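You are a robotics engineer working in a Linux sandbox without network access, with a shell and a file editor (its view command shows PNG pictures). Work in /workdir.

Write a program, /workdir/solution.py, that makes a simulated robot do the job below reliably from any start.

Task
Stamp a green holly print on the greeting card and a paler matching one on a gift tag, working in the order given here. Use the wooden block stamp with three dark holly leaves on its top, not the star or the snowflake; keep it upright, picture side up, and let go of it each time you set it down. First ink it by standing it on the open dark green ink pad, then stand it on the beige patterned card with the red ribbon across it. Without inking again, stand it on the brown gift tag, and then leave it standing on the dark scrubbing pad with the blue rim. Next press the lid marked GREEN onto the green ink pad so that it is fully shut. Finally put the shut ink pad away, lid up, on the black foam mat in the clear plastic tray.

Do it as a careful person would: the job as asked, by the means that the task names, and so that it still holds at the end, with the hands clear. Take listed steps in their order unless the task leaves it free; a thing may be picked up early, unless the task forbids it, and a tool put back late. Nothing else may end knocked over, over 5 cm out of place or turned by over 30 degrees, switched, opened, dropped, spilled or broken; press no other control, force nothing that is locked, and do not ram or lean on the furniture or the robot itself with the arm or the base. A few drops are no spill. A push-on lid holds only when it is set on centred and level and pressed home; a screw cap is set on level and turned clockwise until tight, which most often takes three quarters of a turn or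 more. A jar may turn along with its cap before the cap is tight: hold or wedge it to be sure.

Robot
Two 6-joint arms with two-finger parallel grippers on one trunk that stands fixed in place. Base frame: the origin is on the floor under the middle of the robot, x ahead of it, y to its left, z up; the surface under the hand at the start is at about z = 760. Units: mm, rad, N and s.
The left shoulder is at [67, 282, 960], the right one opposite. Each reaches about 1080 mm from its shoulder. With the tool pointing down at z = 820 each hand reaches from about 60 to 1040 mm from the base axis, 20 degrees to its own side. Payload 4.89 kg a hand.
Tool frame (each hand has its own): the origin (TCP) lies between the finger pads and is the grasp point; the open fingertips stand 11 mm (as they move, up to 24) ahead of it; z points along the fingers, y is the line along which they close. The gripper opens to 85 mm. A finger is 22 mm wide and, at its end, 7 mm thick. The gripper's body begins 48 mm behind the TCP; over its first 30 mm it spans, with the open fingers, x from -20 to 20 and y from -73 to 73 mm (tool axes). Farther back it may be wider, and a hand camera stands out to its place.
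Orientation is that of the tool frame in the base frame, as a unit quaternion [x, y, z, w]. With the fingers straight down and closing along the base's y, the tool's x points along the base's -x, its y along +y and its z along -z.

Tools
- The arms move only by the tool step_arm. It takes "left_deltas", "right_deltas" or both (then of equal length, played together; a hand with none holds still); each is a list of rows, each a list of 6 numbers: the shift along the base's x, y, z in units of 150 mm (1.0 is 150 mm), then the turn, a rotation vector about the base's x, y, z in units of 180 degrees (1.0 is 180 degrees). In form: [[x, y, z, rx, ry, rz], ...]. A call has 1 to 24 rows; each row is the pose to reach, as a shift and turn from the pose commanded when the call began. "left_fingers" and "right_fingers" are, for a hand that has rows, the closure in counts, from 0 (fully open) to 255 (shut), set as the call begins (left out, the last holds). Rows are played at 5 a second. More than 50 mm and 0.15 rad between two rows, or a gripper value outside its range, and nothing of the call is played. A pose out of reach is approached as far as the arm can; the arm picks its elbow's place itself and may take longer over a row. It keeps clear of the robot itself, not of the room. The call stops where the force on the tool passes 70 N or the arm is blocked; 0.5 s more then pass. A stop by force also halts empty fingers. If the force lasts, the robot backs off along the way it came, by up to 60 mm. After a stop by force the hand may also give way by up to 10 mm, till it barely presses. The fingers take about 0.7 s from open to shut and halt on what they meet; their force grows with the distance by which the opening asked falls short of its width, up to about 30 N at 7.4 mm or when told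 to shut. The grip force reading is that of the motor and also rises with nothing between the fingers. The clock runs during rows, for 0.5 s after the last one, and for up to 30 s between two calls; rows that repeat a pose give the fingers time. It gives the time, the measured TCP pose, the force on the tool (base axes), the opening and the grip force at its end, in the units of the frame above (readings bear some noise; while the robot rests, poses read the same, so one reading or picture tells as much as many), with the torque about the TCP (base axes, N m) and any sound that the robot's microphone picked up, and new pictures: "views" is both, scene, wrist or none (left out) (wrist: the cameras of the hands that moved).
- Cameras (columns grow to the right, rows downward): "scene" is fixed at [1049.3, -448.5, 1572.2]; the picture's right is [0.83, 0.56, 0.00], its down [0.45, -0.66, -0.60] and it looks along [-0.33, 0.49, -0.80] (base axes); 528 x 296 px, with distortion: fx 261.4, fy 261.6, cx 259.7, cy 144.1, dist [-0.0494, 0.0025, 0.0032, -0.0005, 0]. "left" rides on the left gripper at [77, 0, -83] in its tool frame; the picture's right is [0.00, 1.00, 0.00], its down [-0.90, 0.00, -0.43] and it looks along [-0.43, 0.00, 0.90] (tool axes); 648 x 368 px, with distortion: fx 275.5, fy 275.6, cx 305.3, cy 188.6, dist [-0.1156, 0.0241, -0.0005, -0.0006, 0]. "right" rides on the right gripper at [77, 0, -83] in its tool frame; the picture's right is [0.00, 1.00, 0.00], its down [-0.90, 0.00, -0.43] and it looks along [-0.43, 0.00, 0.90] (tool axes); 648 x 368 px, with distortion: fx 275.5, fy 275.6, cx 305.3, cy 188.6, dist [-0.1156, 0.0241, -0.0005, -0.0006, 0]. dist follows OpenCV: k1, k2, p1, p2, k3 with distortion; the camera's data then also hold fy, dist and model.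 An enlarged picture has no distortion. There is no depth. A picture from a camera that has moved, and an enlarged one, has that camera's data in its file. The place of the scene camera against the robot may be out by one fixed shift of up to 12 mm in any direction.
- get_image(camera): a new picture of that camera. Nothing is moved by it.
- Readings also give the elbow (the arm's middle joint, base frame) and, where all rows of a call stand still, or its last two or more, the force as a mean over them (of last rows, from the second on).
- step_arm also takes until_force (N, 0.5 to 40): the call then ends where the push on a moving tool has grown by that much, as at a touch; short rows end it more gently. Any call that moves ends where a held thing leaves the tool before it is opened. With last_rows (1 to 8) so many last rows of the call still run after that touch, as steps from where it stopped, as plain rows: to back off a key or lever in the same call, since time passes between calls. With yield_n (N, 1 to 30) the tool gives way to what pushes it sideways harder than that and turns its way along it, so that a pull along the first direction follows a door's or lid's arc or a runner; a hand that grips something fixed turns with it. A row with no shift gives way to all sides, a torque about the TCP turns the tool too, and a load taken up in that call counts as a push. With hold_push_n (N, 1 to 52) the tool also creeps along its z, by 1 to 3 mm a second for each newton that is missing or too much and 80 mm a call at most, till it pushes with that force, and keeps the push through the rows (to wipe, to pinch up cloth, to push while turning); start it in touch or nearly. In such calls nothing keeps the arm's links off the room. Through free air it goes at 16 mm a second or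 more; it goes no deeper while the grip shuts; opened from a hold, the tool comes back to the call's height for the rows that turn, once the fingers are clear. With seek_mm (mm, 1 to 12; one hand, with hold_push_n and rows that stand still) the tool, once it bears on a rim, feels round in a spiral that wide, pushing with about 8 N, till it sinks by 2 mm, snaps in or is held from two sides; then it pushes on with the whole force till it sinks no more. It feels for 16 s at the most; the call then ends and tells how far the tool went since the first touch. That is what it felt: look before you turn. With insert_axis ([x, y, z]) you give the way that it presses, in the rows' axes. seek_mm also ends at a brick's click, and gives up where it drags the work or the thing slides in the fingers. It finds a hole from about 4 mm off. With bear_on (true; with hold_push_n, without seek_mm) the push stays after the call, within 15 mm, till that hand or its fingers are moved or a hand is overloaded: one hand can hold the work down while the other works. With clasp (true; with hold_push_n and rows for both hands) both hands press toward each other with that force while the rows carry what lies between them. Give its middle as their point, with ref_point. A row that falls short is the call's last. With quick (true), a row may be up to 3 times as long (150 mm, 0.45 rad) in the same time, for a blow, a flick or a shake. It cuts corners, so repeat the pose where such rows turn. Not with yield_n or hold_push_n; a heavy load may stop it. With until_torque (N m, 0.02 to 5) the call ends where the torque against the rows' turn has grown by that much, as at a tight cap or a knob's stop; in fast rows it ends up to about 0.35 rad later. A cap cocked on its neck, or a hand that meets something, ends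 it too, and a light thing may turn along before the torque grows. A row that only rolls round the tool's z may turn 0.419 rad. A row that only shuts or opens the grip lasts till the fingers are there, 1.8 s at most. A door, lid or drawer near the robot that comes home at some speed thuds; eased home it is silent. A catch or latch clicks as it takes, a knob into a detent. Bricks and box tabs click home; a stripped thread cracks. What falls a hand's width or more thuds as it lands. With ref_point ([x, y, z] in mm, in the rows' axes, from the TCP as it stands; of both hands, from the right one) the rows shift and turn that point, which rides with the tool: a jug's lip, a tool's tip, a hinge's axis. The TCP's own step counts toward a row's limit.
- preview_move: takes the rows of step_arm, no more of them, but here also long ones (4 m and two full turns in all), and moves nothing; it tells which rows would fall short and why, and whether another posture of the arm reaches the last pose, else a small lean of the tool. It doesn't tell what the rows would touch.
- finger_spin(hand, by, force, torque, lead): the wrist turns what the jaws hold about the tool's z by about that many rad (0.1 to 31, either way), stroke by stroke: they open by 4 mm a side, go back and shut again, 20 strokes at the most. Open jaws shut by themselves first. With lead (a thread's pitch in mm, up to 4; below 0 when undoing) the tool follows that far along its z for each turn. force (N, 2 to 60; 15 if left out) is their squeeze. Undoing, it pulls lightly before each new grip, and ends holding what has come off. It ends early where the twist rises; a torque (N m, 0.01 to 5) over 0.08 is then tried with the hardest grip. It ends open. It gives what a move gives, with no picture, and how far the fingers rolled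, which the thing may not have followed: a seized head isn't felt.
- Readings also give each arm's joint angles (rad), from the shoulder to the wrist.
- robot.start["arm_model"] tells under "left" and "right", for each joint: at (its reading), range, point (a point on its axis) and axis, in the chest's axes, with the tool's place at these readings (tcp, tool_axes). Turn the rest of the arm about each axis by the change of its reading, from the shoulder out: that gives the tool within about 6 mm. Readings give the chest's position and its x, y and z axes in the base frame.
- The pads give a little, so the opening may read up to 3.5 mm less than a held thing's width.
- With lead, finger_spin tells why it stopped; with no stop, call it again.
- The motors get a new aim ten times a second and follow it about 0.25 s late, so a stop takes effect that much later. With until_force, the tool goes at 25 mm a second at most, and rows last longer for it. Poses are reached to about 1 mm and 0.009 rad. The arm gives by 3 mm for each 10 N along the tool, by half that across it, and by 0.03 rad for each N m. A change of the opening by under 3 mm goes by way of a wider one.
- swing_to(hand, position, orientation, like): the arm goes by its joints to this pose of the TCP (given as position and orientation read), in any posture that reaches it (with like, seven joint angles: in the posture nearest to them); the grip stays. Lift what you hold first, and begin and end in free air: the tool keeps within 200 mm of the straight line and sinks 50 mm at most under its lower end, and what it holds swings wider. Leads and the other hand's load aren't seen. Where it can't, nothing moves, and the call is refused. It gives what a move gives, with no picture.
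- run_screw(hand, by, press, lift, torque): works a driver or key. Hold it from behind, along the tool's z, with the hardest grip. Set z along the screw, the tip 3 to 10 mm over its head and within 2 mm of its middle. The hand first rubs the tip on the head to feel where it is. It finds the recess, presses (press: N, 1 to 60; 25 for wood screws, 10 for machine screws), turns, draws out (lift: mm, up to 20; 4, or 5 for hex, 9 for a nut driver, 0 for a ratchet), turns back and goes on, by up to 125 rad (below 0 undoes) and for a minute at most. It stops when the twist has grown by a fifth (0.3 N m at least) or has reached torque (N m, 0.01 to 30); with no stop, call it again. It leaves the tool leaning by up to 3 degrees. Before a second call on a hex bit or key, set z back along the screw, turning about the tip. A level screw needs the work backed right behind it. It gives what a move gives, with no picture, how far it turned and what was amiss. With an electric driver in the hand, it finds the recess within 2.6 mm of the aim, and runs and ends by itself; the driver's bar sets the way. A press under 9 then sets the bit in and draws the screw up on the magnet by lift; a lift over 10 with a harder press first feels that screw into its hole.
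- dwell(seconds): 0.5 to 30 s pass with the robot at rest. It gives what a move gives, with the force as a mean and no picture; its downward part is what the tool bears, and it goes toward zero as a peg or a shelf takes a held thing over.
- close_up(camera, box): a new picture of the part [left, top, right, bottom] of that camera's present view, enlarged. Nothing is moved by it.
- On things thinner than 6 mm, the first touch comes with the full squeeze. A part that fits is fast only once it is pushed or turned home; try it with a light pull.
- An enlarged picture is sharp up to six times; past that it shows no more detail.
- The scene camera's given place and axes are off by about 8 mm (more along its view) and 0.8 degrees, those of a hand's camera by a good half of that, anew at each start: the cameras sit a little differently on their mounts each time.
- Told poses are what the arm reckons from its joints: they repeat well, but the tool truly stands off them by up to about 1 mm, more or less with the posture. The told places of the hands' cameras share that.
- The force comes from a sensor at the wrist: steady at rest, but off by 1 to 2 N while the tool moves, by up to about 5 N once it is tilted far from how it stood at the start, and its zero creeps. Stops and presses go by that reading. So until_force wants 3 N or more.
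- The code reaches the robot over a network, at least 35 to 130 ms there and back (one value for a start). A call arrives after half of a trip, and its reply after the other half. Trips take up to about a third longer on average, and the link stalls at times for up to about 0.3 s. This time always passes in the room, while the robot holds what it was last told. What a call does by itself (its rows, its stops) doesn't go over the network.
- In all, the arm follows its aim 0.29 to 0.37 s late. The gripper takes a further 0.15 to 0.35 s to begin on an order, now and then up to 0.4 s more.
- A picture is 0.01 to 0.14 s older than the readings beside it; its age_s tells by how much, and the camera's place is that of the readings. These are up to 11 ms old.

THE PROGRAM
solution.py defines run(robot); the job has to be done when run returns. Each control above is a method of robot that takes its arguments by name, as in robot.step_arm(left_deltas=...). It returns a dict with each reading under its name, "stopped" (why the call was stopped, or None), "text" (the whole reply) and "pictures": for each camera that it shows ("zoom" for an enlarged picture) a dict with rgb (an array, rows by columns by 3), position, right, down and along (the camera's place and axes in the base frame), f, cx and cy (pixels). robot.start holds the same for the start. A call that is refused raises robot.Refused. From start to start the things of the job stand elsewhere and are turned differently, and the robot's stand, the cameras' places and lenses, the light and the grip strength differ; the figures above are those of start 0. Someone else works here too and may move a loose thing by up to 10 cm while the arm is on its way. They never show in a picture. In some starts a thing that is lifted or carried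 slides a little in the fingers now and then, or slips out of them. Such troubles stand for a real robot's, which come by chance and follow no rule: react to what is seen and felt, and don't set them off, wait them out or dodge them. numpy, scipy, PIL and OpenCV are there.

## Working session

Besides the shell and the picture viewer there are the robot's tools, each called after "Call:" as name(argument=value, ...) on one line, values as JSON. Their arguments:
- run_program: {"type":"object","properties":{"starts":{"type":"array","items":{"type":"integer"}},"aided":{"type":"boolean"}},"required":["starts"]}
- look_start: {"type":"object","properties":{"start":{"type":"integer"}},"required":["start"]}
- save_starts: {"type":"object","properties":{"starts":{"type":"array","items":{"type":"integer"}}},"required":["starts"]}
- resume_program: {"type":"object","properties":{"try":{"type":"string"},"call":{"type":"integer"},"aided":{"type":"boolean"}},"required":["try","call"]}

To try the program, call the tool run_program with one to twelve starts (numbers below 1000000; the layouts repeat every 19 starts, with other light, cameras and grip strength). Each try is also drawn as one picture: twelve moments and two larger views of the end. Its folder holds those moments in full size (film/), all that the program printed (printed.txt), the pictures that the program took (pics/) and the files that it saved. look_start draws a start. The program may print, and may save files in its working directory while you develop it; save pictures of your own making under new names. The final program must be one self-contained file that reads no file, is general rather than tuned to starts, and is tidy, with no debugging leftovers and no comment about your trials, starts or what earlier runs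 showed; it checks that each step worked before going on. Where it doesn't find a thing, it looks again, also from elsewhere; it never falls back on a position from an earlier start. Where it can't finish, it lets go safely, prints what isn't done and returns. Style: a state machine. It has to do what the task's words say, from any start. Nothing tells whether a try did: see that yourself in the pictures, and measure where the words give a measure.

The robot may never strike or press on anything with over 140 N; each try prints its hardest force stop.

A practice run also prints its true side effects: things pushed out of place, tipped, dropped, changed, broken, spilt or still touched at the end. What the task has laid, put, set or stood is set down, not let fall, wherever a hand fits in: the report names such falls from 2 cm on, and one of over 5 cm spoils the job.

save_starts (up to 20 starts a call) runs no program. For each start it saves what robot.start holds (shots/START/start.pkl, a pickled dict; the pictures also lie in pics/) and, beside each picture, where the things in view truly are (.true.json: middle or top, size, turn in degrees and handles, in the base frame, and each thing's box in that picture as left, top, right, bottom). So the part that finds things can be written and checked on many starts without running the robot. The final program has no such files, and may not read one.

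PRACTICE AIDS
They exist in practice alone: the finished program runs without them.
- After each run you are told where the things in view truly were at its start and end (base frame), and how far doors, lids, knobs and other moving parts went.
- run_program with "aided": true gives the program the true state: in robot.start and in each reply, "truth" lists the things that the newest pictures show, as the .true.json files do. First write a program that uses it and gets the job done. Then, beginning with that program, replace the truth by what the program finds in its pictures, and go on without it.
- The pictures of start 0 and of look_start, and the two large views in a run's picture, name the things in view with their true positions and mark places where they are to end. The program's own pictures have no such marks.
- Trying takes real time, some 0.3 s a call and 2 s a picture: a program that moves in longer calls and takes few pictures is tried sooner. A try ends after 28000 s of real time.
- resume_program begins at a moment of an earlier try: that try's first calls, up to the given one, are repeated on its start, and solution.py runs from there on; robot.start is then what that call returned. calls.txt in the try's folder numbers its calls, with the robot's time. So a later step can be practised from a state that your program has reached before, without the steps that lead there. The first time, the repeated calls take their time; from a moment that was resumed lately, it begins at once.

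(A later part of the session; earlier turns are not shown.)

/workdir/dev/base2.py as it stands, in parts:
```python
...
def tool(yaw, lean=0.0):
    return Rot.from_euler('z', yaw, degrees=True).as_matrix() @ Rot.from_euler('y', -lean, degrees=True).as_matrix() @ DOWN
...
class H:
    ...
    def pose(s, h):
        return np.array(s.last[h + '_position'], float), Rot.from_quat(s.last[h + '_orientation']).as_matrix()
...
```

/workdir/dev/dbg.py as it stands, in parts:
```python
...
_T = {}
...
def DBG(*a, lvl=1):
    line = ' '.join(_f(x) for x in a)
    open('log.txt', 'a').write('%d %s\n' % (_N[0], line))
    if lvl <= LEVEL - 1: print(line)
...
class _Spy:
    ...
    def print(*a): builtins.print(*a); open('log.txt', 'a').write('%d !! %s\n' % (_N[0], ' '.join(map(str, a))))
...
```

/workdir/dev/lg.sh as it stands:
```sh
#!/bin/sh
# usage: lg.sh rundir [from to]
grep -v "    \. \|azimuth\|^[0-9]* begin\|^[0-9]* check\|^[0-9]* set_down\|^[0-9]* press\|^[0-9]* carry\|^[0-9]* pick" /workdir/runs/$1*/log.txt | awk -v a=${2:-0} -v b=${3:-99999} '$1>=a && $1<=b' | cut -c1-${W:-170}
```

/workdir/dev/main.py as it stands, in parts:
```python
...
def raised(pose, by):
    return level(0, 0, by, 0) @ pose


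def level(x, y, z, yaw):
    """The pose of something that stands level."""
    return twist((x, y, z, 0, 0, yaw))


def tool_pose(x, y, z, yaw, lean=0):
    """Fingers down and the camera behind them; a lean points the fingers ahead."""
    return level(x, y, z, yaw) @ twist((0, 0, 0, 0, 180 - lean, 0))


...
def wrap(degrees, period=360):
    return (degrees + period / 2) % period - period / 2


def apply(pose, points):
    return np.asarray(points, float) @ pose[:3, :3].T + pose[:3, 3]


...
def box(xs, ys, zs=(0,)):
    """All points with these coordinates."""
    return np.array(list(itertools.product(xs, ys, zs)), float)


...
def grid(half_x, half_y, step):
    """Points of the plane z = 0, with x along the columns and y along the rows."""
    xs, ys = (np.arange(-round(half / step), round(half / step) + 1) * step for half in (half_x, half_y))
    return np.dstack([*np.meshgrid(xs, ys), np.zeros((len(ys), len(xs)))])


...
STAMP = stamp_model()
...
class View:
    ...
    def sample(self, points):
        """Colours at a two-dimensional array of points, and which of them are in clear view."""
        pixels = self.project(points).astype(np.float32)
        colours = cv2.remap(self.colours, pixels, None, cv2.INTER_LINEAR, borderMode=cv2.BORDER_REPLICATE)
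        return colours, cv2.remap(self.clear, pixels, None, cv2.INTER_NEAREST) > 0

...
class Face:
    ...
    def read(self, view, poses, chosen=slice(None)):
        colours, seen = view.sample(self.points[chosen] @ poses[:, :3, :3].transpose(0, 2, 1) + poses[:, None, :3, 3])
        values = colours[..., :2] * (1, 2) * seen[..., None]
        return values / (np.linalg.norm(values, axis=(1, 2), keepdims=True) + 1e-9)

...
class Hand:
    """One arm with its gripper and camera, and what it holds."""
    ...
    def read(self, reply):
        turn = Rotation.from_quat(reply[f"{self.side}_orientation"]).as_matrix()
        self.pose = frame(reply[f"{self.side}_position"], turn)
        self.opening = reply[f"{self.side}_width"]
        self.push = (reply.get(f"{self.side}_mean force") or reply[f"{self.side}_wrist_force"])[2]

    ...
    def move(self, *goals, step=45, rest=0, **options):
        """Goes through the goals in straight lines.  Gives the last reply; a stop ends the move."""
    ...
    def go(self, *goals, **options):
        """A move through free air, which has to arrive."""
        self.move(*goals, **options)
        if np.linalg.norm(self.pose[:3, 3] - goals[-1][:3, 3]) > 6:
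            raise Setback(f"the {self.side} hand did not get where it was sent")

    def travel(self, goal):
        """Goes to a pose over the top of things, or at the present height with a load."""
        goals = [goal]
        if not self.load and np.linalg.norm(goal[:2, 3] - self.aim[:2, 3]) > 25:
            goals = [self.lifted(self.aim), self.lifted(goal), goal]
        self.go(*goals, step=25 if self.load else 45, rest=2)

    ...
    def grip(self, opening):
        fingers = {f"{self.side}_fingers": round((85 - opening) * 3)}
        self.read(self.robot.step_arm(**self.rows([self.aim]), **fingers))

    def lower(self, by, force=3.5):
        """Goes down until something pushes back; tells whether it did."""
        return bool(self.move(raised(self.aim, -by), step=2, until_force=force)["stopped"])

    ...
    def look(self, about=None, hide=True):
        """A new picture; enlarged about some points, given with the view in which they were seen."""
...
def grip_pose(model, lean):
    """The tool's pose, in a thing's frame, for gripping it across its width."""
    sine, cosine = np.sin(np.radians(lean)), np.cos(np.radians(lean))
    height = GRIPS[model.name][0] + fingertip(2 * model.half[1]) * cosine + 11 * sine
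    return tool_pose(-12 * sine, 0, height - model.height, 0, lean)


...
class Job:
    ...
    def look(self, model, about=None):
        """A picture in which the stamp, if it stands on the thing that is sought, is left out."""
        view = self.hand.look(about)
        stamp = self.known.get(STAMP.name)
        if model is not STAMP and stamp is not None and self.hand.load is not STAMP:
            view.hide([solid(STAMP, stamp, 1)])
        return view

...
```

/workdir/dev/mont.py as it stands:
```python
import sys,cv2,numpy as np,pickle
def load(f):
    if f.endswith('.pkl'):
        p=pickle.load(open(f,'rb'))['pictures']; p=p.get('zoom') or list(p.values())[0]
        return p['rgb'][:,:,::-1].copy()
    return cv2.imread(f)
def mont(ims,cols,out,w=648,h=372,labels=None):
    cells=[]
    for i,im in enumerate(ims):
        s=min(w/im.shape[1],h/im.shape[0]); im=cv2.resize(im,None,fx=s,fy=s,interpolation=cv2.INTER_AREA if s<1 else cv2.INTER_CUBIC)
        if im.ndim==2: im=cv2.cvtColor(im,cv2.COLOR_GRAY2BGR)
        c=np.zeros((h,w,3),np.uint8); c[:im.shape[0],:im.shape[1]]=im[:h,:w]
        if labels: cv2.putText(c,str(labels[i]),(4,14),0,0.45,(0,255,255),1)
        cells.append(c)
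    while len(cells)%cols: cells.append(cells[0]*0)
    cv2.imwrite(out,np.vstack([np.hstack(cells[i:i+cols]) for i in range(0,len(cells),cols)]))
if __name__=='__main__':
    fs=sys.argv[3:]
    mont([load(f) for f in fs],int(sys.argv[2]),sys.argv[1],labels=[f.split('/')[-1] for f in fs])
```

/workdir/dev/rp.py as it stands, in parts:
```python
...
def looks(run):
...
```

```bash
cd /workdir; cat > dev/exp_ink.py <<'E'

def run(robot):
    spy=_Spy(robot); h=Hand(spy,'left')
    SP=[(760,115),(796,115),(832,115),(868,115),(904,115),(760,78),(796,78),(832,78),(868,78),(904,78),(760,41),(904,41)]
    def T(x,y,foot,yaw=0): return level(x,y,foot+24,yaw)@grip_pose(STAMP,0)
    h.grip(53); h.travel(T(742,306,795,-60)); h.go(T(742,306,760,-60),step=8,rest=1); h.grip(0)
    h.go(raised(h.aim,38),step=10)
    def stamp(x,y,z,F,regrip=False,stand=0,hold=0,touch=3.5):
        h.go(T(x,y,798),step=30,rest=1); h.go(T(x,y,z+3),step=15,rest=2)
        h.idle_push=h.push; h.lower(8,touch); f0=h.push-h.idle_push
        if regrip: h.grip(53); h.grip(0)
        if F:
            start=h.aim; f=0
            for _ in range(10):
                f=h.push-h.idle_push
                if F-f<0.06*F: break
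                h.move(raised(h.aim,-min((F-f)/2.4,4)),rest=2)
            if hold: spy.dwell(seconds=hold)
            h.move(raised(start,h.pose[2,3]-start[2,3]),step=3)
        else: f=f0
        if stand:
            h.grip(53); spy.dwell(seconds=stand); h.grip(0)
        h.go(T(x,y,798),step=10)
        return round(f,1)
    def ink(F,**k): return stamp(897,201,775.5,F,**k)
    res=[]; n=[0]
    def p(F,**k):
        x,y=SP[n[0]]; n[0]+=1; res.append((x,y,stamp(x,y,760.3,F,**k),k))
    def wait(t):
        for _ in range(t//30): spy.dwell(seconds=30)
    exec(PLAN,dict(ink=ink,p=p,wait=wait))
    h.go(T(742,306,798,-60),step=30); h.go(T(742,306,762,-60),step=10); h.lower(5); h.grip(53)
    h.travel(tool_pose(860,80,900,0)); w=h.look(); v=h.look((w,box((735,930),(20,140),(760,))))
    g=grid(100,65,0.25)+(832,80,760); c,_=v.sample(g)
    cv2.imwrite('sheet.png',np.clip(np.exp(c[...,:1]+np.dstack([c[...,2],0*c[...,0],c[...,1]])-(c[...,1:2]+c[...,2:3])/3)-8,0,255)[::-1])
    for x,y,f,k in res:
        best=-9
        for dx in np.arange(-9,9.1,.75):
            for dy in np.arange(-9,9.1,.75):
                s=[np.median(v.sample(apply(level(x+dx,y+dy,760,180),pts)[None])[0][0,:,0]) for _,_,pts in STAMP.areas]
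                best=max(best,s[0]-s[1])
        print(x,y,f,k,'contrast %.0f'%(100*best))
E
cat dev/main.py dev/dbg.py dev/exp_ink.py > solution.py; cat >> solution.py <<'E'
PLAN='''
ink(11); p(9); p(13); p(13)
ink(11); wait(60); p(9); p(13)
ink(11); p(9,regrip=True,stand=20); p(13,regrip=True)
ink(11); p(5); p(13)
ink(11); p(9); wait(60); p(13)
'''
E
```

```text
(no output)
```

Call:
run_program(starts=[2], aided=true)

```text
start 2: the program ran to its end; ended at 353 s after 151 calls; force stops 0; side effects: none; picture: runs/016_start2/film.png
truly, at the start (base frame, mm): holly stamp middle [742.0, 306.0, 772.0], turned 120.0 degrees; green ink pad middle [897.0, 201.0, 768.0], turned 89.0 degrees; acetate card front middle [845.0, -32.0, 761.0], turned -137.0 degrees; kraft gift tag middle [516.0, 201.0, 760.0], turned -82.0 degrees; stamp scrubbing pad middle [594.0, 92.0, 767.0], turned 8.0 degrees; black foam stamping mat middle [805.0, -235.0, 770.0], turned -103.0 degrees; felt ink blender middle [532.0, 400.0, 793.0], turned -90.0 degrees; snowflake stamp middle [400.0, 400.0, 772.0], turned -90.0 degrees; star stamp middle [400.0, 300.0, 772.0], turned -90.0 degrees; eraser middle [530.0, 490.0, 766.0], turned -70.0 degrees; cream gift tag middle [535.0, -90.0, 760.0], turned 7.0 degrees; stamping platform lid middle [680.0, 440.0, 780.0], turned to -0.2 degrees (shut 0.0, open 115.0); greeting cling stamp middle [675.0, 440.0, 775.0], turned -90.0 degrees; pearl sticker sheet middle [699.0, -108.0, 760.0], turned -100.0 degrees; square stamp block middle [640.0, 215.0, 766.0], turned -99.0 degrees; stamping platform middle [680.0, 440.0, 772.0], turned -90.0 degrees
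truly, at the end (base frame, mm): holly stamp middle [742.0, 306.0, 772.0], turned 120.0 degrees; green ink pad middle [897.0, 203.0, 768.0], turned 89.0 degrees; acetate card front middle [845.0, -32.0, 761.0], turned -137.0 degrees; kraft gift tag middle [516.0, 201.0, 760.0], turned -82.0 degrees; stamp scrubbing pad middle [594.0, 92.0, 767.0], turned 8.0 degrees; black foam stamping mat middle [805.0, -235.0, 770.0], turned -103.0 degrees; scrap card sheet middle [847.0, 3.0, 760.0], turned -92.0 degrees; green ink pad lid middle [750.0, 210.0, 766.0], turned -90.0 degrees; gold border sticker middle [703.0, -34.0, 761.0], turned -72.0 degrees; red pearl sticker middle [726.0, -80.0, 762.0], turned -90.0 degrees; gem sticker sheet middle [685.0, -38.0, 760.0], turned -72.0 degrees; red pearl sticker middle [725.0, -90.0, 762.0], turned -90.0 degrees; red pearl sticker middle [723.0, -101.0, 762.0], turned -90.0 degrees; red pearl sticker middle [721.0, -112.0, 762.0], turned -90.0 degrees; pearl sticker sheet middle [700.0, -108.0, 760.0], turned -100.0 degrees; square stamp block middle [640.0, 215.0, 766.0], turned -99.0 degrees
truly, parts that move: stamping platform lid turns from 0 (shut) to 115 (open) degrees: -0.2 at the start, -0.2 to -0.2 on the way, -0.2 at the end
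[ WARN:0@600.220] global loadsave.cpp:1063 imwrite_ Unsupported depth image for selected encoder is fallbacked to CV_8U.
760 115 9.0 {} contrast 25
796 115 13.3 {} contrast 18
832 115 13.4 {} contrast 2
868 115 9.4 {} contrast 11
904 115 12.3 {} contrast 2
760 78 9.7 {'regrip': True, 'stand': 20} contrast 32
796 78 13.6 {'regrip': True} contrast 9
832 78 5.5 {} contrast 18
868 78 12.7 {} contrast 23
904 78 9.0 {} contrast 27
760 41 13.5 {} contrast 1
```

View /workdir/runs/016_start2/sheet.png

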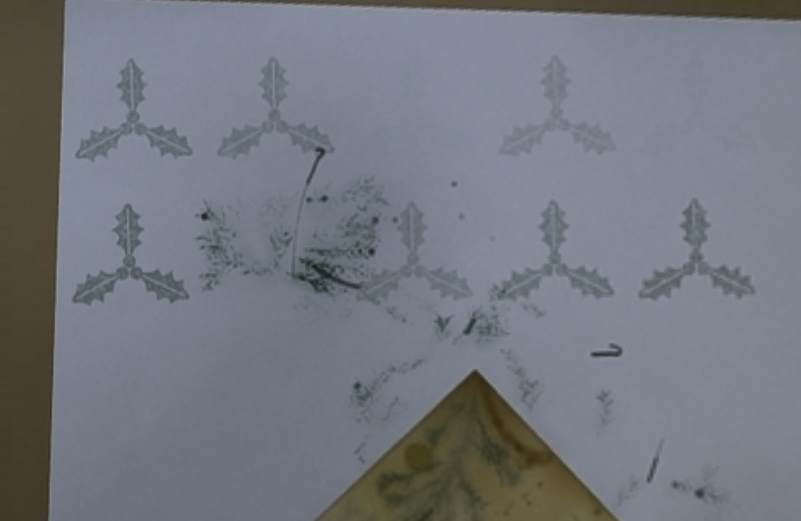

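```bash
cd /workdir; python3 - <<'E'
s=open('dev/exp_ink.py').read()
i=s.index("    def stamp("); j=s.index("    def ink(")
s=s[:i]+'''    tm=[0,0]
    def stamp(x,y,z,F,rows=3,release=False,dab=1):
        h.go(T(x,y,798),T(x,y,z+4),step=45,rest=1)
        idle=h.push; tool=h.aim
        for _ in range(dab):
            if F>=1:
                r=spy.step_arm(left_deltas=[[0]*6]*rows,hold_push_n=F,insert_axis=[0,0,-1]); h.read(r); f=h.push-idle
                if n[0]<2: print(r['text'].split('left')[0][:300].replace('\\n','|'), h.pose[2,3]-tool[2,3], 'idle',idle)
                h.aim=raised(tool,h.pose[2,3]-tool[2,3]); DBG('told',r['text'])
            else:
                r=h.move(T(x,y,z+0.3),step=2,rest=1); f=h.push-idle
            if dab>1: h.go(tool)
        t=r['time']
        if release:
            h.grip(53); low=T(x,y,z); h.go(raised(low,30)); h.go(low,step=15,rest=1); h.grip(0)
        r=h.move(T(x,y,798),step=45)
        if z>770: tm[0]=r['time']-0.7
        return round(f,1),round(t-tm[0],1)
'''+s[j:]
s=s.replace("(760,78),(796,78),(832,78),(868,78),(904,78),(760,41),(904,41)]","(760,78),(936,78),(760,41),(868,78),(904,78),(904,41),(760,4)]").replace("cv2.imwrite('sheet.png',np.clip(","cv2.imwrite('sheet.png',np.uint8(np.clip(").replace("0,255)[::-1])","0,255))[::-1])").replace("box((735,930),(20,140),(760,))","box((735,960),(-20,140),(760,))").replace("grid(100,65,0.25)+(832,80,760)","grid(115,80,0.3)+(845,60,760)")
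open('dev/exp_ink.py','w').write(s)
E
cat dev/main.py dev/dbg.py dev/exp_ink.py > solution.py; cat >> solution.py <<'E'
PLAN='''
ink(11); p(7); p(13)
ink(11); p(7,release=True); p(13)
ink(11); p(7,rows=24); p(13)
ink(18,rows=20); p(7); p(13)
ink(11); p(0,release=True); p(13)
ink(11,dab=3); p(7); p(13)
'''
E
```

```text
(no output)
```

Call:
run_program(starts=[2], aided=true)

```text
start 2: the program crashed; ended at 43 s after 29 calls; force stops 0; side effects: holly stamp is still touched; picture: runs/017_start2/film.png
truly, at the start (base frame, mm): holly stamp middle [742.0, 306.0, 772.0], turned 120.0 degrees; green ink pad middle [897.0, 201.0, 768.0], turned 89.0 degrees; acetate card front middle [845.0, -32.0, 761.0], turned -137.0 degrees; kraft gift tag middle [516.0, 201.0, 760.0], turned -82.0 degrees; stamp scrubbing pad middle [594.0, 92.0, 767.0], turned 8.0 degrees; black foam stamping mat middle [805.0, -235.0, 770.0], turned -103.0 degrees; felt ink blender middle [532.0, 400.0, 793.0], turned -90.0 degrees; snowflake stamp middle [400.0, 400.0, 772.0], turned -90.0 degrees; star stamp middle [400.0, 300.0, 772.0], turned -90.0 degrees; eraser middle [530.0, 490.0, 766.0], turned -70.0 degrees; cream gift tag middle [535.0, -90.0, 760.0], turned 7.0 degrees; stamping platform lid middle [680.0, 440.0, 780.0], turned to -0.2 degrees (shut 0.0, open 115.0); greeting cling stamp middle [675.0, 440.0, 775.0], turned -90.0 degrees; pearl sticker sheet middle [699.0, -108.0, 760.0], turned -100.0 degrees; square stamp block middle [640.0, 215.0, 766.0], turned -99.0 degrees; stamping platform middle [680.0, 440.0, 772.0], turned -90.0 degrees
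truly, at the end (base frame, mm): holly stamp middle [896.0, 201.0, 788.0], turned -180.0 degrees; green ink pad middle [898.0, 201.0, 768.0], turned 89.0 degrees; acetate card front middle [845.0, -31.0, 761.0], turned -137.0 degrees; kraft gift tag middle [516.0, 201.0, 760.0], turned -82.0 degrees; stamp scrubbing pad middle [594.0, 92.0, 767.0], turned 8.0 degrees; black foam stamping mat middle [805.0, -235.0, 770.0], turned -103.0 degrees; green ink pad lid middle [750.0, 210.0, 766.0], turned -90.0 degrees; gold ink pad lid middle [910.0, 365.0, 773.0], turned -93.0 degrees; gold ink pad middle [910.0, 365.0, 768.0], turned -93.0 degrees; scrap card sheet middle [846.0, 5.0, 760.0], turned -92.0 degrees; square stamp block middle [640.0, 215.0, 766.0], turned -99.0 degrees; red ink pad lid middle [915.0, 470.0, 773.0], turned -88.0 degrees; red ink pad middle [915.0, 470.0, 768.0], turned -88.0 degrees; gold border sticker middle [703.0, -34.0, 761.0], turned -72.0 degrees; cream gift tag middle [535.0, -90.0, 760.0], turned 7.0 degrees; gem sticker sheet middle [685.0, -38.0, 760.0], turned -72.0 degrees
truly, parts that move: stamping platform lid turns from 0 (shut) to 115 (open) degrees: -0.2 at the start, -0.2 to -0.2 on the way, -0.2 at the end
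time: 14.3| -3.7000000000000455 idle -0.5
time: 18.4| -4.100000000000023 idle 10.1
Traceback (most recent call last):
  File "solution.py", line 1152, in run
    exec(PLAN,dict(ink=ink,p=p,wait=wait))
    ~~~~^^^^^^^^^^^^^^^^^^^^^^^^^^^^^^^^^^
  File "<string>", line 4, in <module>
  File "solution.py", line 1146, in ink
    def ink(F,**k): return stamp(897,201,775.5,F,**k)
                           ~~~~~^^^^^^^^^^^^^^^^^^^^^
  File "solution.py", line 1130, in stamp
    h.go(T(x,y,798),T(x,y,z+4),step=45,rest=1)
    ~~~~^^^^^^^^^^^^^^^^^^^^^^^^^^^^^^^^^^^^^^
  File "solution.py", line 495, in go
    raise Setback(f"the {self.side} hand did not get where it was sent")
<run_path>.Setback: the left hand did not get where it was sent
```

```bash
cd /workdir; grep -v "^left\|^right\|^chest\|^$" runs/017_start2/log.txt | cut -c1-220 | sed -n 5,60p; grep -A12 "told" runs/017_start2/log.txt | sed -n 1,14p | cut -c1-250
```

```text
6     . l 4 [742.4 305.8 826.3] [-0.70 0.20 -0.80] 40.10 
7     . l 10 [897.4 200.8 807.5] [-0.80 -0.20 -0.50] 40.10 
8     . l 3 [897.7 200.9 803.9] [-3.00 0.60 13.80] 40.10 
8 told time: 14.3
9     . l 1 [897.2 201.0 817.6] [-0.80 -0.40 -1.00] 40.10 
10     . l 6 [760.4 115.2 788.3] [-2.90 1.70 10.10] 40.10 
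11     . l 3 [760.4 115.2 788.3] [-1.30 1.40 5.90] 40.10 
11 told time: 18.4
12     . l 1 [760.0 115.0 823.0] [-0.80 0.20 -0.70] 40.10 
13     . l 3 [795.9 114.9 790.0] [-0.70 0.50 0.20] 40.10 
14     . l 3 [796.0 114.9 788.4] [-5.30 1.50 15.30] 40.10 
14 told time: 22.0
15     . l 1 [795.9 114.9 817.7] [-0.60 0.20 0.00] 40.10 
16     . l 5 [897.2 200.9 803.3] [-1.90 -0.80 7.30] 40.10 
17     . l 3 [897.7 200.9 803.2] [-3.50 0.30 11.20] 40.10 
17 told time: 25.9
18     . l 1 [896.9 200.8 820.3] [-0.70 0.40 -0.50] 40.10 
19     . l 5 [831.8 114.5 788.1] [-0.80 -0.40 3.50] 40.10 
20     . l 3 [831.7 114.6 788.1] [0.60 -1.60 6.20] 40.10 
20 told time: 29.8
21     . l 1 [831.6 114.6 788.1] [-0.10 -0.10 0.10] 54.00 
22     . l 1 [831.7 114.7 815.2] [-0.70 -0.20 -0.40] 54.00 
23     . l 4 [831.5 115.1 785.7] [-0.40 0.00 1.00] 54.00 
24     . l 1 [831.5 115.1 785.8] [-0.30 -0.10 0.90] 40.10 
25     . l 1 [831.9 115.0 823.0] [-0.80 -0.20 -1.10] 40.10 
26     . l 3 [867.1 115.2 789.0] [-0.60 0.70 0.70] 40.10 
27     . l 3 [867.1 114.7 785.7] [-4.90 1.40 16.40] 40.10 
27 told time: 39.9
28     . l 1 [867.3 115.1 816.6] [-0.20 -0.20 0.20] 40.10 
29     . l 5 [896.4 200.7 800.3] [-1.20 -0.30 4.60] 40.10 
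8 told time: 14.3
left_position: [897.7, 200.9, 803.9]
left_orientation: [-0.001, 1.0, -0.001, 0.001]
left_wrist_force: [-3.0, 0.6, 13.8]
left_mean force: [-2.37, 0.58, 8.01]
left_torque: [-0.06, 0.03, -0.01]
left_width: 40.1
left_grip_force: 32.0
left_joint angles: [0.099, 1.1, 0.0, 0.75, 1.85, 1.569, 0.101]
left_elbow: [436.0, 375.1, 1153.0]
right_position: [587.6, -174.6, 1061.9]
right_orientation: [0.0, 1.0, 0.0, 0.0]
right_wrist_force: [0.4, -0.3, -0.4]
--
```

```bash
cd /workdir; awk '($1>=50 && $1<=66)||($1>=143 && $1<=158)||($1>=188 && $1<=198)' runs/015_start2/log.txt | grep "    \. " | cut -c1-110; grep -h -m1 -r "commanded pose now" runs/00[2-9]*/printed.txt | head -2 | cut -c1-500
```

```text
53     . l 1 [896.9 200.8 826.0] [-0.30 0.20 0.00] 40.10 
54     . l 5 [896.6 200.7 808.0] [-0.70 -0.10 0.50] 40.10 
56     . l 5 [896.9 200.7 803.5] [-0.20 -0.10 1.10] 40.10 stopped in row 5 (left hand): the force on the tool 
57     . l 1 [896.8 200.7 803.5] [-0.10 -0.20 0.90] 54.00 
58     . l 1 [896.8 200.7 803.6] [-0.60 -0.20 0.80] 40.10 
59     . l 3 [897.0 200.7 803.5] [-1.20 0.20 7.50] 40.10 
60     . l 3 [897.3 200.6 803.5] [-1.90 0.40 11.20] 40.10 
61     . l 2 [897.4 200.3 803.8] [-0.20 0.00 1.30] 40.10 
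62     . l 1 [897.4 200.3 803.8] [-0.40 0.00 0.70] 54.00 
63     . l 5 [897.2 200.4 835.1] [-0.30 0.10 -0.80] 54.00 
66     . l 1 [897.2 200.4 835.1] [-0.40 0.00 -0.50] 84.70 
146     . l 1 [515.8 201.2 826.5] [-0.30 -0.60 0.00] 40.10 
147     . l 8 [515.6 200.9 792.8] [-0.80 0.20 -0.30] 40.10 
149     . l 5 [515.8 201.0 788.9] [-0.60 -0.20 0.60] 40.10 stopped in row 5 (left hand): the force on the tool
150     . l 1 [515.8 201.0 788.9] [-1.00 -0.10 0.40] 54.00 
151     . l 1 [515.8 201.0 789.0] [-1.00 0.30 0.30] 40.10 
152     . l 3 [515.9 201.0 789.0] [-3.50 0.70 10.50] 40.10 
153     . l 3 [515.9 201.0 789.0] [-4.00 1.00 13.70] 40.10 
154     . l 2 [515.9 201.0 789.0] [-0.70 -0.40 0.60] 40.10 
155     . l 1 [515.9 201.0 789.0] [-0.80 -0.20 0.60] 52.80 
156     . l 5 [515.4 201.0 821.0] [-0.50 -0.10 -0.50] 52.80 
191     . l 1 [592.3 91.4 825.4] [-0.70 0.30 -0.30] 40.10 
192     . l 5 [592.8 91.4 807.0] [-0.40 -0.40 0.40] 40.10 
194     . l 5 [592.8 91.2 802.7] [-0.40 -0.10 0.60] 40.10 stopped in row 5 (left hand): the force on the tool 
195     . l 1 [592.8 91.2 802.7] [-0.30 0.20 0.20] 54.00 
196     . l 5 [592.3 91.9 834.7] [-0.50 0.30 -0.50] 54.00 
touch 23.9 [519.9 169.9 770.6] [ 0.   -0.23  0.  ] [-0.1, -0.8, 1.1] None 85.3 stopped in row 15 (left hand): the force on the tool changed by as much as was asked; the commanded pose now lies on the row's line, as far along as the tool got
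set 16.1 [520.5 170.4 778.8] [-0.11  0.02  0.08] [-0.1, -1.0, 0.4] [0.13, 0.01, 0.02] 68.0 28.8 stopped in row 5 (left hand): the force on the tool changed by as much as was asked; the commanded pose now lies on the row's line, as far along as the tool got []
```

```bash
cd /workdir; python3 - <<'E'
s=open('dev/exp_ink.py').read()
i=s.index("    def stamp("); j=s.index("    def ink(")
s=s[:i]+'''    def stamp(x,y,z,F,step=1,release=False,dab=1,stand=0):
        h.go(T(x,y,798),step=45); h.go(T(x,y,z+4),step=45,rest=1)
        tool=h.aim
        for _ in range(dab):
            if F>=1: r=h.move(raised(tool,-(6+F/1.5)),step=step,until_force=F)
            else: r=h.move(T(x,y,z+0.3),step=2,rest=1)
            if dab>1: h.go(tool)
        t=r['time']; st=bool(r['stopped'])
        if release:
            h.grip(53); low=T(x,y,z); h.move(raised(low,30))
            if stand: spy.dwell(seconds=stand)
            h.move(low,step=15,rest=1); h.grip(0)
        r=h.move(T(x,y,798),step=45)
        if z>770: tm[0]=r['time']-0.7
        return F,st,round(t-tm[0],1)
'''+s[j:]
open('dev/exp_ink.py','w').write(s)
E
cat dev/main.py dev/dbg.py dev/exp_ink.py > solution.py; cat >> solution.py <<'E'
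PLAN='''
ink(11); p(7); p(13)
ink(11); p(7,release=True); p(13)
ink(11); p(4,release=True); p(13)
ink(18,step=0.8); p(7); p(13)
ink(11); p(0,release=True); p(13)
ink(11,dab=3); p(7); p(13)
'''
E
```

```text
(no output)
```

Call:
run_program(starts=[2], aided=true)

```text
start 2: the program crashed; ended at 88 s after 55 calls; force stops 0; side effects: holly stamp is still touched; picture: runs/018_start2/film.png
truly, at the start (base frame, mm): holly stamp middle [742.0, 306.0, 772.0], turned 120.0 degrees; green ink pad middle [897.0, 201.0, 768.0], turned 89.0 degrees; acetate card front middle [845.0, -32.0, 761.0], turned -137.0 degrees; kraft gift tag middle [516.0, 201.0, 760.0], turned -82.0 degrees; stamp scrubbing pad middle [594.0, 92.0, 767.0], turned 8.0 degrees; black foam stamping mat middle [805.0, -235.0, 770.0], turned -103.0 degrees; felt ink blender middle [532.0, 400.0, 793.0], turned -90.0 degrees; snowflake stamp middle [400.0, 400.0, 772.0], turned -90.0 degrees; star stamp middle [400.0, 300.0, 772.0], turned -90.0 degrees; eraser middle [530.0, 490.0, 766.0], turned -70.0 degrees; cream gift tag middle [535.0, -90.0, 760.0], turned 7.0 degrees; stamping platform lid middle [680.0, 440.0, 780.0], turned to -0.2 degrees (shut 0.0, open 115.0); greeting cling stamp middle [675.0, 440.0, 775.0], turned -90.0 degrees; pearl sticker sheet middle [699.0, -108.0, 760.0], turned -100.0 degrees; square stamp block middle [640.0, 215.0, 766.0], turned -99.0 degrees; stamping platform middle [680.0, 440.0, 772.0], turned -90.0 degrees
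truly, at the end (base frame, mm): holly stamp middle [927.0, 109.0, 809.0], turned 180.0 degrees; green ink pad middle [898.0, 201.0, 768.0], turned 89.0 degrees; acetate card front middle [845.0, -32.0, 761.0], turned -137.0 degrees; kraft gift tag middle [516.0, 201.0, 760.0], turned -82.0 degrees; stamp scrubbing pad middle [594.0, 92.0, 767.0], turned 8.0 degrees; black foam stamping mat middle [805.0, -235.0, 770.0], turned -103.0 degrees; scrap card sheet middle [846.0, 3.0, 760.0], turned -92.0 degrees; green ink pad lid middle [750.0, 210.0, 766.0], turned -90.0 degrees; gold ink pad lid middle [910.0, 365.0, 773.0], turned -93.0 degrees; gold ink pad middle [910.0, 365.0, 768.0], turned -93.0 degrees; gold border sticker middle [703.0, -34.0, 761.0], turned -72.0 degrees; gem sticker sheet middle [685.0, -38.0, 760.0], turned -72.0 degrees; square stamp block middle [640.0, 215.0, 766.0], turned -99.0 degrees; cream gift tag middle [535.0, -90.0, 760.0], turned 7.0 degrees; pearl sticker sheet middle [699.0, -108.0, 760.0], turned -100.0 degrees; white card blank middle [553.0, -335.0, 760.0], turned 1.0 degrees
truly, parts that move: stamping platform lid turns from 0 (shut) to 115 (open) degrees: -0.2 at the start, -0.2 to -0.2 on the way, -0.2 at the end
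Traceback (most recent call last):
  File "solution.py", line 1150, in run
    exec(PLAN,dict(ink=ink,p=p,wait=wait))
    ~~~~^^^^^^^^^^^^^^^^^^^^^^^^^^^^^^^^^^
  File "<string>", line 5, in <module>
  File "solution.py", line 1147, in p
    x,y=SP[n[0]]; n[0]+=1; res.append((x,y,stamp(x,y,760.3,F,**k),k))
                                           ~~~~~^^^^^^^^^^^^^^^^^
  File "solution.py", line 1130, in stamp
    h.go(T(x,y,798),step=45); h.go(T(x,y,z+4),step=45,rest=1)
    ~~~~^^^^^^^^^^^^^^^^^^^^
  File "solution.py", line 495, in go
    raise Setback(f"the {self.side} hand did not get where it was sent")
<run_path>.Setback: the left hand did not get where it was sent
```

```bash
cd /workdir; sed -i 's/(760,78),(936,78),/(760,78),(832,78),/' dev/exp_ink.py; sed -i 's/if np.linalg.norm(self.pose\[:3, 3\] - goals\[-1\]\[:3, 3\]) > 6:/if np.linalg.norm(self.aim[:3, 3] - goals[-1][:3, 3]) > 6:/' dev/main.py; tail -8 solution.py > dev/plan.txt; cat dev/main.py dev/dbg.py dev/exp_ink.py dev/plan.txt > solution.py; tail -10 solution.py | head -4
```

```text
                best=max(best,s[0]-s[1])
        print(x,y,f,k,'contrast %.0f'%(100*best))
PLAN='''
ink(11); p(7); p(13)
```

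Call:
run_program(starts=[2], aided=true)

```text
start 2: the program crashed; ended at 150 s after 88 calls; force stops 0; side effects: none; picture: runs/019_start2/film.png
truly, at the start (base frame, mm): holly stamp middle [742.0, 306.0, 772.0], turned 120.0 degrees; green ink pad middle [897.0, 201.0, 768.0], turned 89.0 degrees; acetate card front middle [845.0, -32.0, 761.0], turned -137.0 degrees; kraft gift tag middle [516.0, 201.0, 760.0], turned -82.0 degrees; stamp scrubbing pad middle [594.0, 92.0, 767.0], turned 8.0 degrees; black foam stamping mat middle [805.0, -235.0, 770.0], turned -103.0 degrees; felt ink blender middle [532.0, 400.0, 793.0], turned -90.0 degrees; snowflake stamp middle [400.0, 400.0, 772.0], turned -90.0 degrees; star stamp middle [400.0, 300.0, 772.0], turned -90.0 degrees; eraser middle [530.0, 490.0, 766.0], turned -70.0 degrees; cream gift tag middle [535.0, -90.0, 760.0], turned 7.0 degrees; stamping platform lid middle [680.0, 440.0, 780.0], turned to -0.2 degrees (shut 0.0, open 115.0); greeting cling stamp middle [675.0, 440.0, 775.0], turned -90.0 degrees; pearl sticker sheet middle [699.0, -108.0, 760.0], turned -100.0 degrees; square stamp block middle [640.0, 215.0, 766.0], turned -99.0 degrees; stamping platform middle [680.0, 440.0, 772.0], turned -90.0 degrees
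truly, at the end (base frame, mm): holly stamp middle [667.0, 291.0, 772.0], turned 118.0 degrees; green ink pad middle [897.0, 201.0, 768.0], turned 89.0 degrees; acetate card front middle [845.0, -34.0, 761.0], turned -137.0 degrees; kraft gift tag middle [516.0, 201.0, 760.0], turned -82.0 degrees; stamp scrubbing pad middle [594.0, 92.0, 767.0], turned 8.0 degrees; black foam stamping mat middle [805.0, -235.0, 770.0], turned -103.0 degrees; scrap card sheet middle [846.0, 1.0, 760.0], turned -92.0 degrees; gold border sticker middle [703.0, -35.0, 761.0], turned -73.0 degrees; green ink pad lid middle [750.0, 210.0, 766.0], turned -90.0 degrees; gem sticker sheet middle [685.0, -39.0, 760.0], turned -73.0 degrees; pearl sticker sheet middle [699.0, -108.0, 760.0], turned -101.0 degrees; clear plastic tray middle [820.0, -238.0, 775.0], turned -104.0 degrees; square stamp block middle [640.0, 215.0, 766.0], turned -99.0 degrees; cream gift tag middle [535.0, -90.0, 760.0], turned 7.0 degrees; gold ink pad lid middle [910.0, 365.0, 773.0], turned -93.0 degrees; gold ink pad middle [910.0, 365.0, 768.0], turned -93.0 degrees
truly, parts that move: stamping platform lid turns from 0 (shut) to 115 (open) degrees: -0.2 at the start, -0.2 to -0.2 on the way, -0.2 at the end
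Traceback (most recent call last):
  File "solution.py", line 1150, in run
    exec(PLAN,dict(ink=ink,p=p,wait=wait))
    ~~~~^^^^^^^^^^^^^^^^^^^^^^^^^^^^^^^^^^
  File "<string>", line 7, in <module>
  File "solution.py", line 1147, in p
    x,y=SP[n[0]]; n[0]+=1; res.append((x,y,stamp(x,y,760.3,F,**k),k))
                                           ~~~~~^^^^^^^^^^^^^^^^^
  File "solution.py", line 1130, in stamp
    h.go(T(x,y,798),step=45); h.go(T(x,y,z+4),step=45,rest=1)
    ~~~~^^^^^^^^^^^^^^^^^^^^
  File "solution.py", line 495, in go
    raise Setback(f"the {self.side} hand did not get where it was sent")
<run_path>.Setback: the left hand did not get where it was sent
```

```bash
cd /workdir; grep "    \. " runs/019_start2/log.txt | sed -n '3,16p;70,90p' | cut -c1-200
```

```text
4     . l 6 [742.5 305.8 788.3] [-0.40 -0.10 0.50] 53.30 
5     . l 1 [742.5 305.8 788.2] [-0.40 0.00 0.50] 0.00 
6     . l 4 [742.5 305.8 826.0] [-0.40 -0.40 -0.10] 0.00 
7     . l 8 [897.2 200.5 826.2] [-0.90 0.70 0.00] 0.00 
8     . l 2 [896.8 200.6 807.6] [-0.50 0.00 0.40] 0.00 
9     . l 14 [896.8 200.5 799.0] [-3.00 0.40 9.40] 0.00 
10     . l 1 [897.0 200.6 826.3] [-0.30 0.10 -0.20] 0.00 
11     . l 4 [759.9 114.9 826.4] [-0.50 0.50 0.00] 0.00 
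12     . l 2 [759.8 114.5 792.4] [-1.00 0.60 -0.10] 0.00 
13     . l 11 [760.5 114.8 783.8] [-1.30 0.30 4.30] 0.00 
14     . l 1 [760.2 115.0 826.4] [-0.60 0.60 -0.60] 0.00 
15     . l 1 [795.8 115.1 825.7] [-0.70 0.20 0.40] 0.00 
16     . l 2 [796.0 115.0 792.9] [-0.60 -0.30 0.50] 0.00 
17     . l 15 [796.4 114.7 784.1] [-0.50 0.00 1.70] 0.00 stopped in row 15 (left hand): the force on the tool changed by as much as was asked; the 
71     . l 1 [868.1 77.5 817.9] [-1.00 -0.20 -0.20] 52.80 
72     . l 4 [867.9 78.5 788.1] [-0.50 0.00 1.10] 52.80 
73     . l 1 [868.0 78.5 788.2] [-0.30 -0.10 0.90] 0.00 
74     . l 1 [868.4 77.8 825.3] [-0.20 -0.10 0.20] 0.00 
75     . l 1 [904.5 77.5 826.1] [-0.30 0.50 -0.30] 0.00 
76     . l 2 [904.0 77.9 792.4] [-0.60 0.40 0.50] 0.00 
77     . l 15 [903.9 77.9 783.9] [-3.50 0.80 10.90] 0.00 
78     . l 2 [904.2 77.8 825.9] [-0.40 0.30 -0.10] 0.00 
79     . l 3 [897.7 199.7 825.9] [-0.30 0.40 0.60] 0.00 
80     . l 2 [896.9 200.5 807.2] [0.10 0.00 -0.30] 0.00 
81     . l 14 [897.2 200.9 798.9] [-2.70 0.50 9.70] 0.00 
82     . l 1 [897.4 201.0 806.9] [-0.40 0.20 0.00] 0.00 
83     . l 14 [897.3 201.0 799.0] [-2.60 0.40 9.00] 0.00 
84     . l 1 [897.2 200.8 807.3] [-0.20 0.60 -0.50] 0.00 
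85     . l 14 [897.0 201.0 798.9] [-2.70 1.00 9.50] 0.00 
86     . l 1 [897.1 200.8 807.0] [-0.70 0.10 -0.40] 0.00 
87     . l 1 [897.1 200.9 826.0] [-0.70 0.20 0.10] 0.00 
88     . l 4 [902.4 49.0 825.5] [-0.20 -0.30 0.30] 0.00  left hand out of reach, approached as far as the arm can: row 4 (row 4: joint 3 at its end (1 is at the shoulder); short by 8.0 mm and 0.0 rad)
```

```bash
cd /workdir; python3 - <<'E'
s=open('dev/exp_ink.py').read()
s=s.replace("(904,41),(760,4)]","(792,41),(756,4)]")
s=s.replace("h.grip(53); h.travel(T(742,306,795,-60)); h.go(T(742,306,760,-60),step=8,rest=1); h.grip(0)","""h.grip(53); h.travel(T(742,306,795,-60)); h.look(); t=_T['holly stamp']; sx,sy=t['centre'][:2]; sw=wrap(t['yaw']+60,90)-60
    h.travel(T(sx,sy,795,sw)); h.go(T(sx,sy,760,sw),step=8,rest=1); h.grip(0); assert h.opening>30""")
s=s.replace("h.go(T(742,306,798,-60),step=30); h.go(T(742,306,762,-60),step=10)","h.go(T(sx,sy,798,sw),step=30); h.go(T(sx,sy,762,sw),step=10)")
s=s.replace("-(6+F/1.5)","-(8+F/1.3)")
open('dev/exp_ink.py','w').write(s)
E
cat dev/main.py dev/dbg.py dev/exp_ink.py dev/plan.txt > solution.py
```

```text
(no output)
```

Call:
run_program(starts=[2], aided=true)

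```text
start 2: the program ran to its end; ended at 166 s after 107 calls; force stops 0; side effects: none; picture: runs/020_start2/film.png
truly, at the start (base frame, mm): holly stamp middle [742.0, 306.0, 772.0], turned 120.0 degrees; green ink pad middle [897.0, 201.0, 768.0], turned 89.0 degrees; acetate card front middle [845.0, -32.0, 761.0], turned -137.0 degrees; kraft gift tag middle [516.0, 201.0, 760.0], turned -82.0 degrees; stamp scrubbing pad middle [594.0, 92.0, 767.0], turned 8.0 degrees; black foam stamping mat middle [805.0, -235.0, 770.0], turned -103.0 degrees; felt ink blender middle [532.0, 400.0, 793.0], turned -90.0 degrees; snowflake stamp middle [400.0, 400.0, 772.0], turned -90.0 degrees; star stamp middle [400.0, 300.0, 772.0], turned -90.0 degrees; eraser middle [530.0, 490.0, 766.0], turned -70.0 degrees; cream gift tag middle [535.0, -90.0, 760.0], turned 7.0 degrees; stamping platform lid middle [680.0, 440.0, 780.0], turned to -0.2 degrees (shut 0.0, open 115.0); greeting cling stamp middle [675.0, 440.0, 775.0], turned -90.0 degrees; pearl sticker sheet middle [699.0, -108.0, 760.0], turned -100.0 degrees; square stamp block middle [640.0, 215.0, 766.0], turned -99.0 degrees; stamping platform middle [680.0, 440.0, 772.0], turned -90.0 degrees
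truly, at the end (base frame, mm): holly stamp middle [648.0, 322.0, 772.0], turned 119.0 degrees; green ink pad middle [897.0, 201.0, 768.0], turned 89.0 degrees; acetate card front middle [845.0, -31.0, 761.0], turned -137.0 degrees; kraft gift tag middle [516.0, 201.0, 760.0], turned -82.0 degrees; stamp scrubbing pad middle [594.0, 92.0, 767.0], turned 8.0 degrees; black foam stamping mat middle [805.0, -235.0, 770.0], turned -103.0 degrees; scrap card sheet middle [846.0, 4.0, 760.0], turned -92.0 degrees; green ink pad lid middle [750.0, 210.0, 766.0], turned -90.0 degrees; gold border sticker middle [703.0, -34.0, 761.0], turned -72.0 degrees; red pearl sticker middle [726.0, -80.0, 762.0], turned -90.0 degrees; gem sticker sheet middle [685.0, -38.0, 760.0], turned -72.0 degrees; red pearl sticker middle [725.0, -90.0, 762.0], turned -90.0 degrees; red pearl sticker middle [723.0, -101.0, 762.0], turned -90.0 degrees; red pearl sticker middle [721.0, -112.0, 762.0], turned -90.0 degrees; pearl sticker sheet middle [700.0, -108.0, 760.0], turned -100.0 degrees; square stamp block middle [640.0, 215.0, 766.0], turned -99.0 degrees
truly, parts that move: stamping platform lid turns from 0 (shut) to 115 (open) degrees: -0.2 at the start, -0.2 to -0.2 on the way, -0.2 at the end
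760 115 (7, True, 5.8) {} contrast 22
796 115 (13, True, 11.9) {} contrast 21
832 115 (7, True, 5.5) {'release': True} contrast 24
868 115 (13, True, 17.5) {} contrast 20
904 115 (4, True, 6.2) {'release': True} contrast 14
760 78 (13, True, 19.5) {} contrast 24
832 78 (7, True, 5.7) {} contrast 26
760 41 (13, True, 12.0) {} contrast 23
868 78 (0, False, 4.5) {'release': True} contrast 1
904 78 (13, True, 16.9) {} contrast 37
792 41 (7, True, 6.0) {} contrast 43
756 4 (13, True, 12.4) {} contrast 44
```

View /workdir/runs/020_start2/sheet.png

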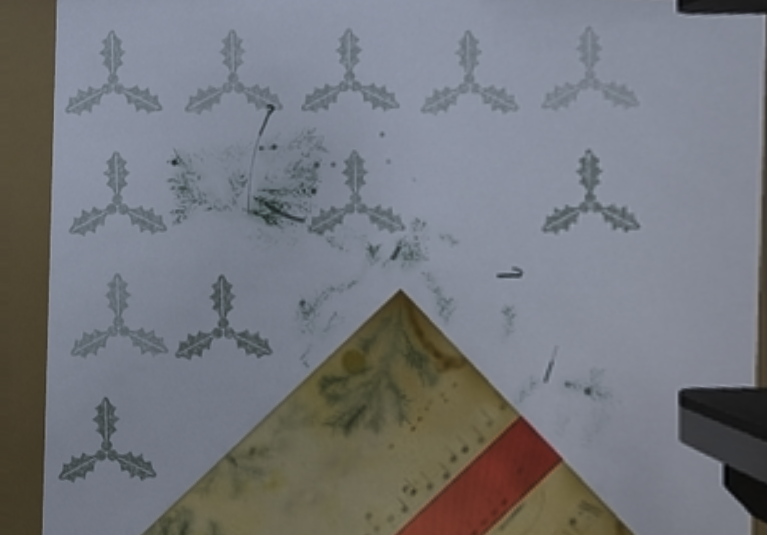

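```bash
cd /workdir; dev/lg.sh 015_start2 345 356 | cut -c1-120; dev/lg.sh 015_start5 262 292 | cut -c1-140;  grep "    \. " runs/015_start5/log.txt | awk '$1>=264 && $1<=273' | cut -c1-100; python3 - <<'E'
import sys; sys.path.insert(0,'/workdir/dev')
from rp import *
fs=[]
for r,cs in (('015_start2',(349,352)),('015_start5',(270,290)),('015_start19',(263,242))):
    L=looks(r); fs+=[min(L,key=lambda m:abs(m['call']-c))['file'] for c in cs]
os.system('python3 dev/mont.py view/a.png 2 '+' '.join(fs))
E
```

```text
345   touch True early -0.70 tilt 0.11 dip 0.00
349   still shut ink pad [0.03 0.42 -0.06] q 0.02 shown 1.00 err [0.30 -0.02] -0.4
352   not seen shut ink pad
355   not seen shut ink pad
262   still green lid [-0.11 -0.05 0.05] q 0.65 shown 1.00 err [-0.40 -0.35] 0.0
267   hold green lid q 0.65 vs centred [-0.24 -0.67 -0.03] err [0.12 -0.59] -0.0
269   slide [0.02 -0.03 0.04] like 1.00 err [0.02 -0.46 0.02] tilt 0.0 true 0
271 !! Setback: the green lid slipped out of the fingers
271 recover press the lid onto the ink pad
279   spot ink pad [474.6 120.1 775.5] 145.47 q 0.87 shown 1.00 dz 0.18 err [-0.37 0.10] 0.5
283   spot green lid [728.1 165.0 772.0] -76.16 q 0.76 shown 0.87 dz 4.99 err [-0.86 -0.98] -0.2
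290   still green lid [1.02 -1.57 0.10] q 0.37 shown 1.00 err [0.15 -2.55] -0.1
290 !! Setback: the green lid is no longer where it was
290 recover press the lid onto the ink pad
264     . l 4 [799.8 159.7 779.7] [0.00 -0.20 0.70] 76.80 
265     . l 1 [799.8 159.6 780.0] [-0.10 -0.30 0.50] 68.10 
268     . l 6 [799.7 159.7 818.0] [0.10 -0.10 -0.30] 68.10 
271     . l 19 [644.6 141.2 818.4] [-0.90 -0.60 0.50] 0.00 stopped in row 10 (left hand): the held t
272     . l 1 [645.5 141.2 818.3] [0.00 -0.60 0.60] 77.10 
273     . l 3 [645.5 141.2 843.1] [-0.20 -0.30 -0.40] 77.10 
```

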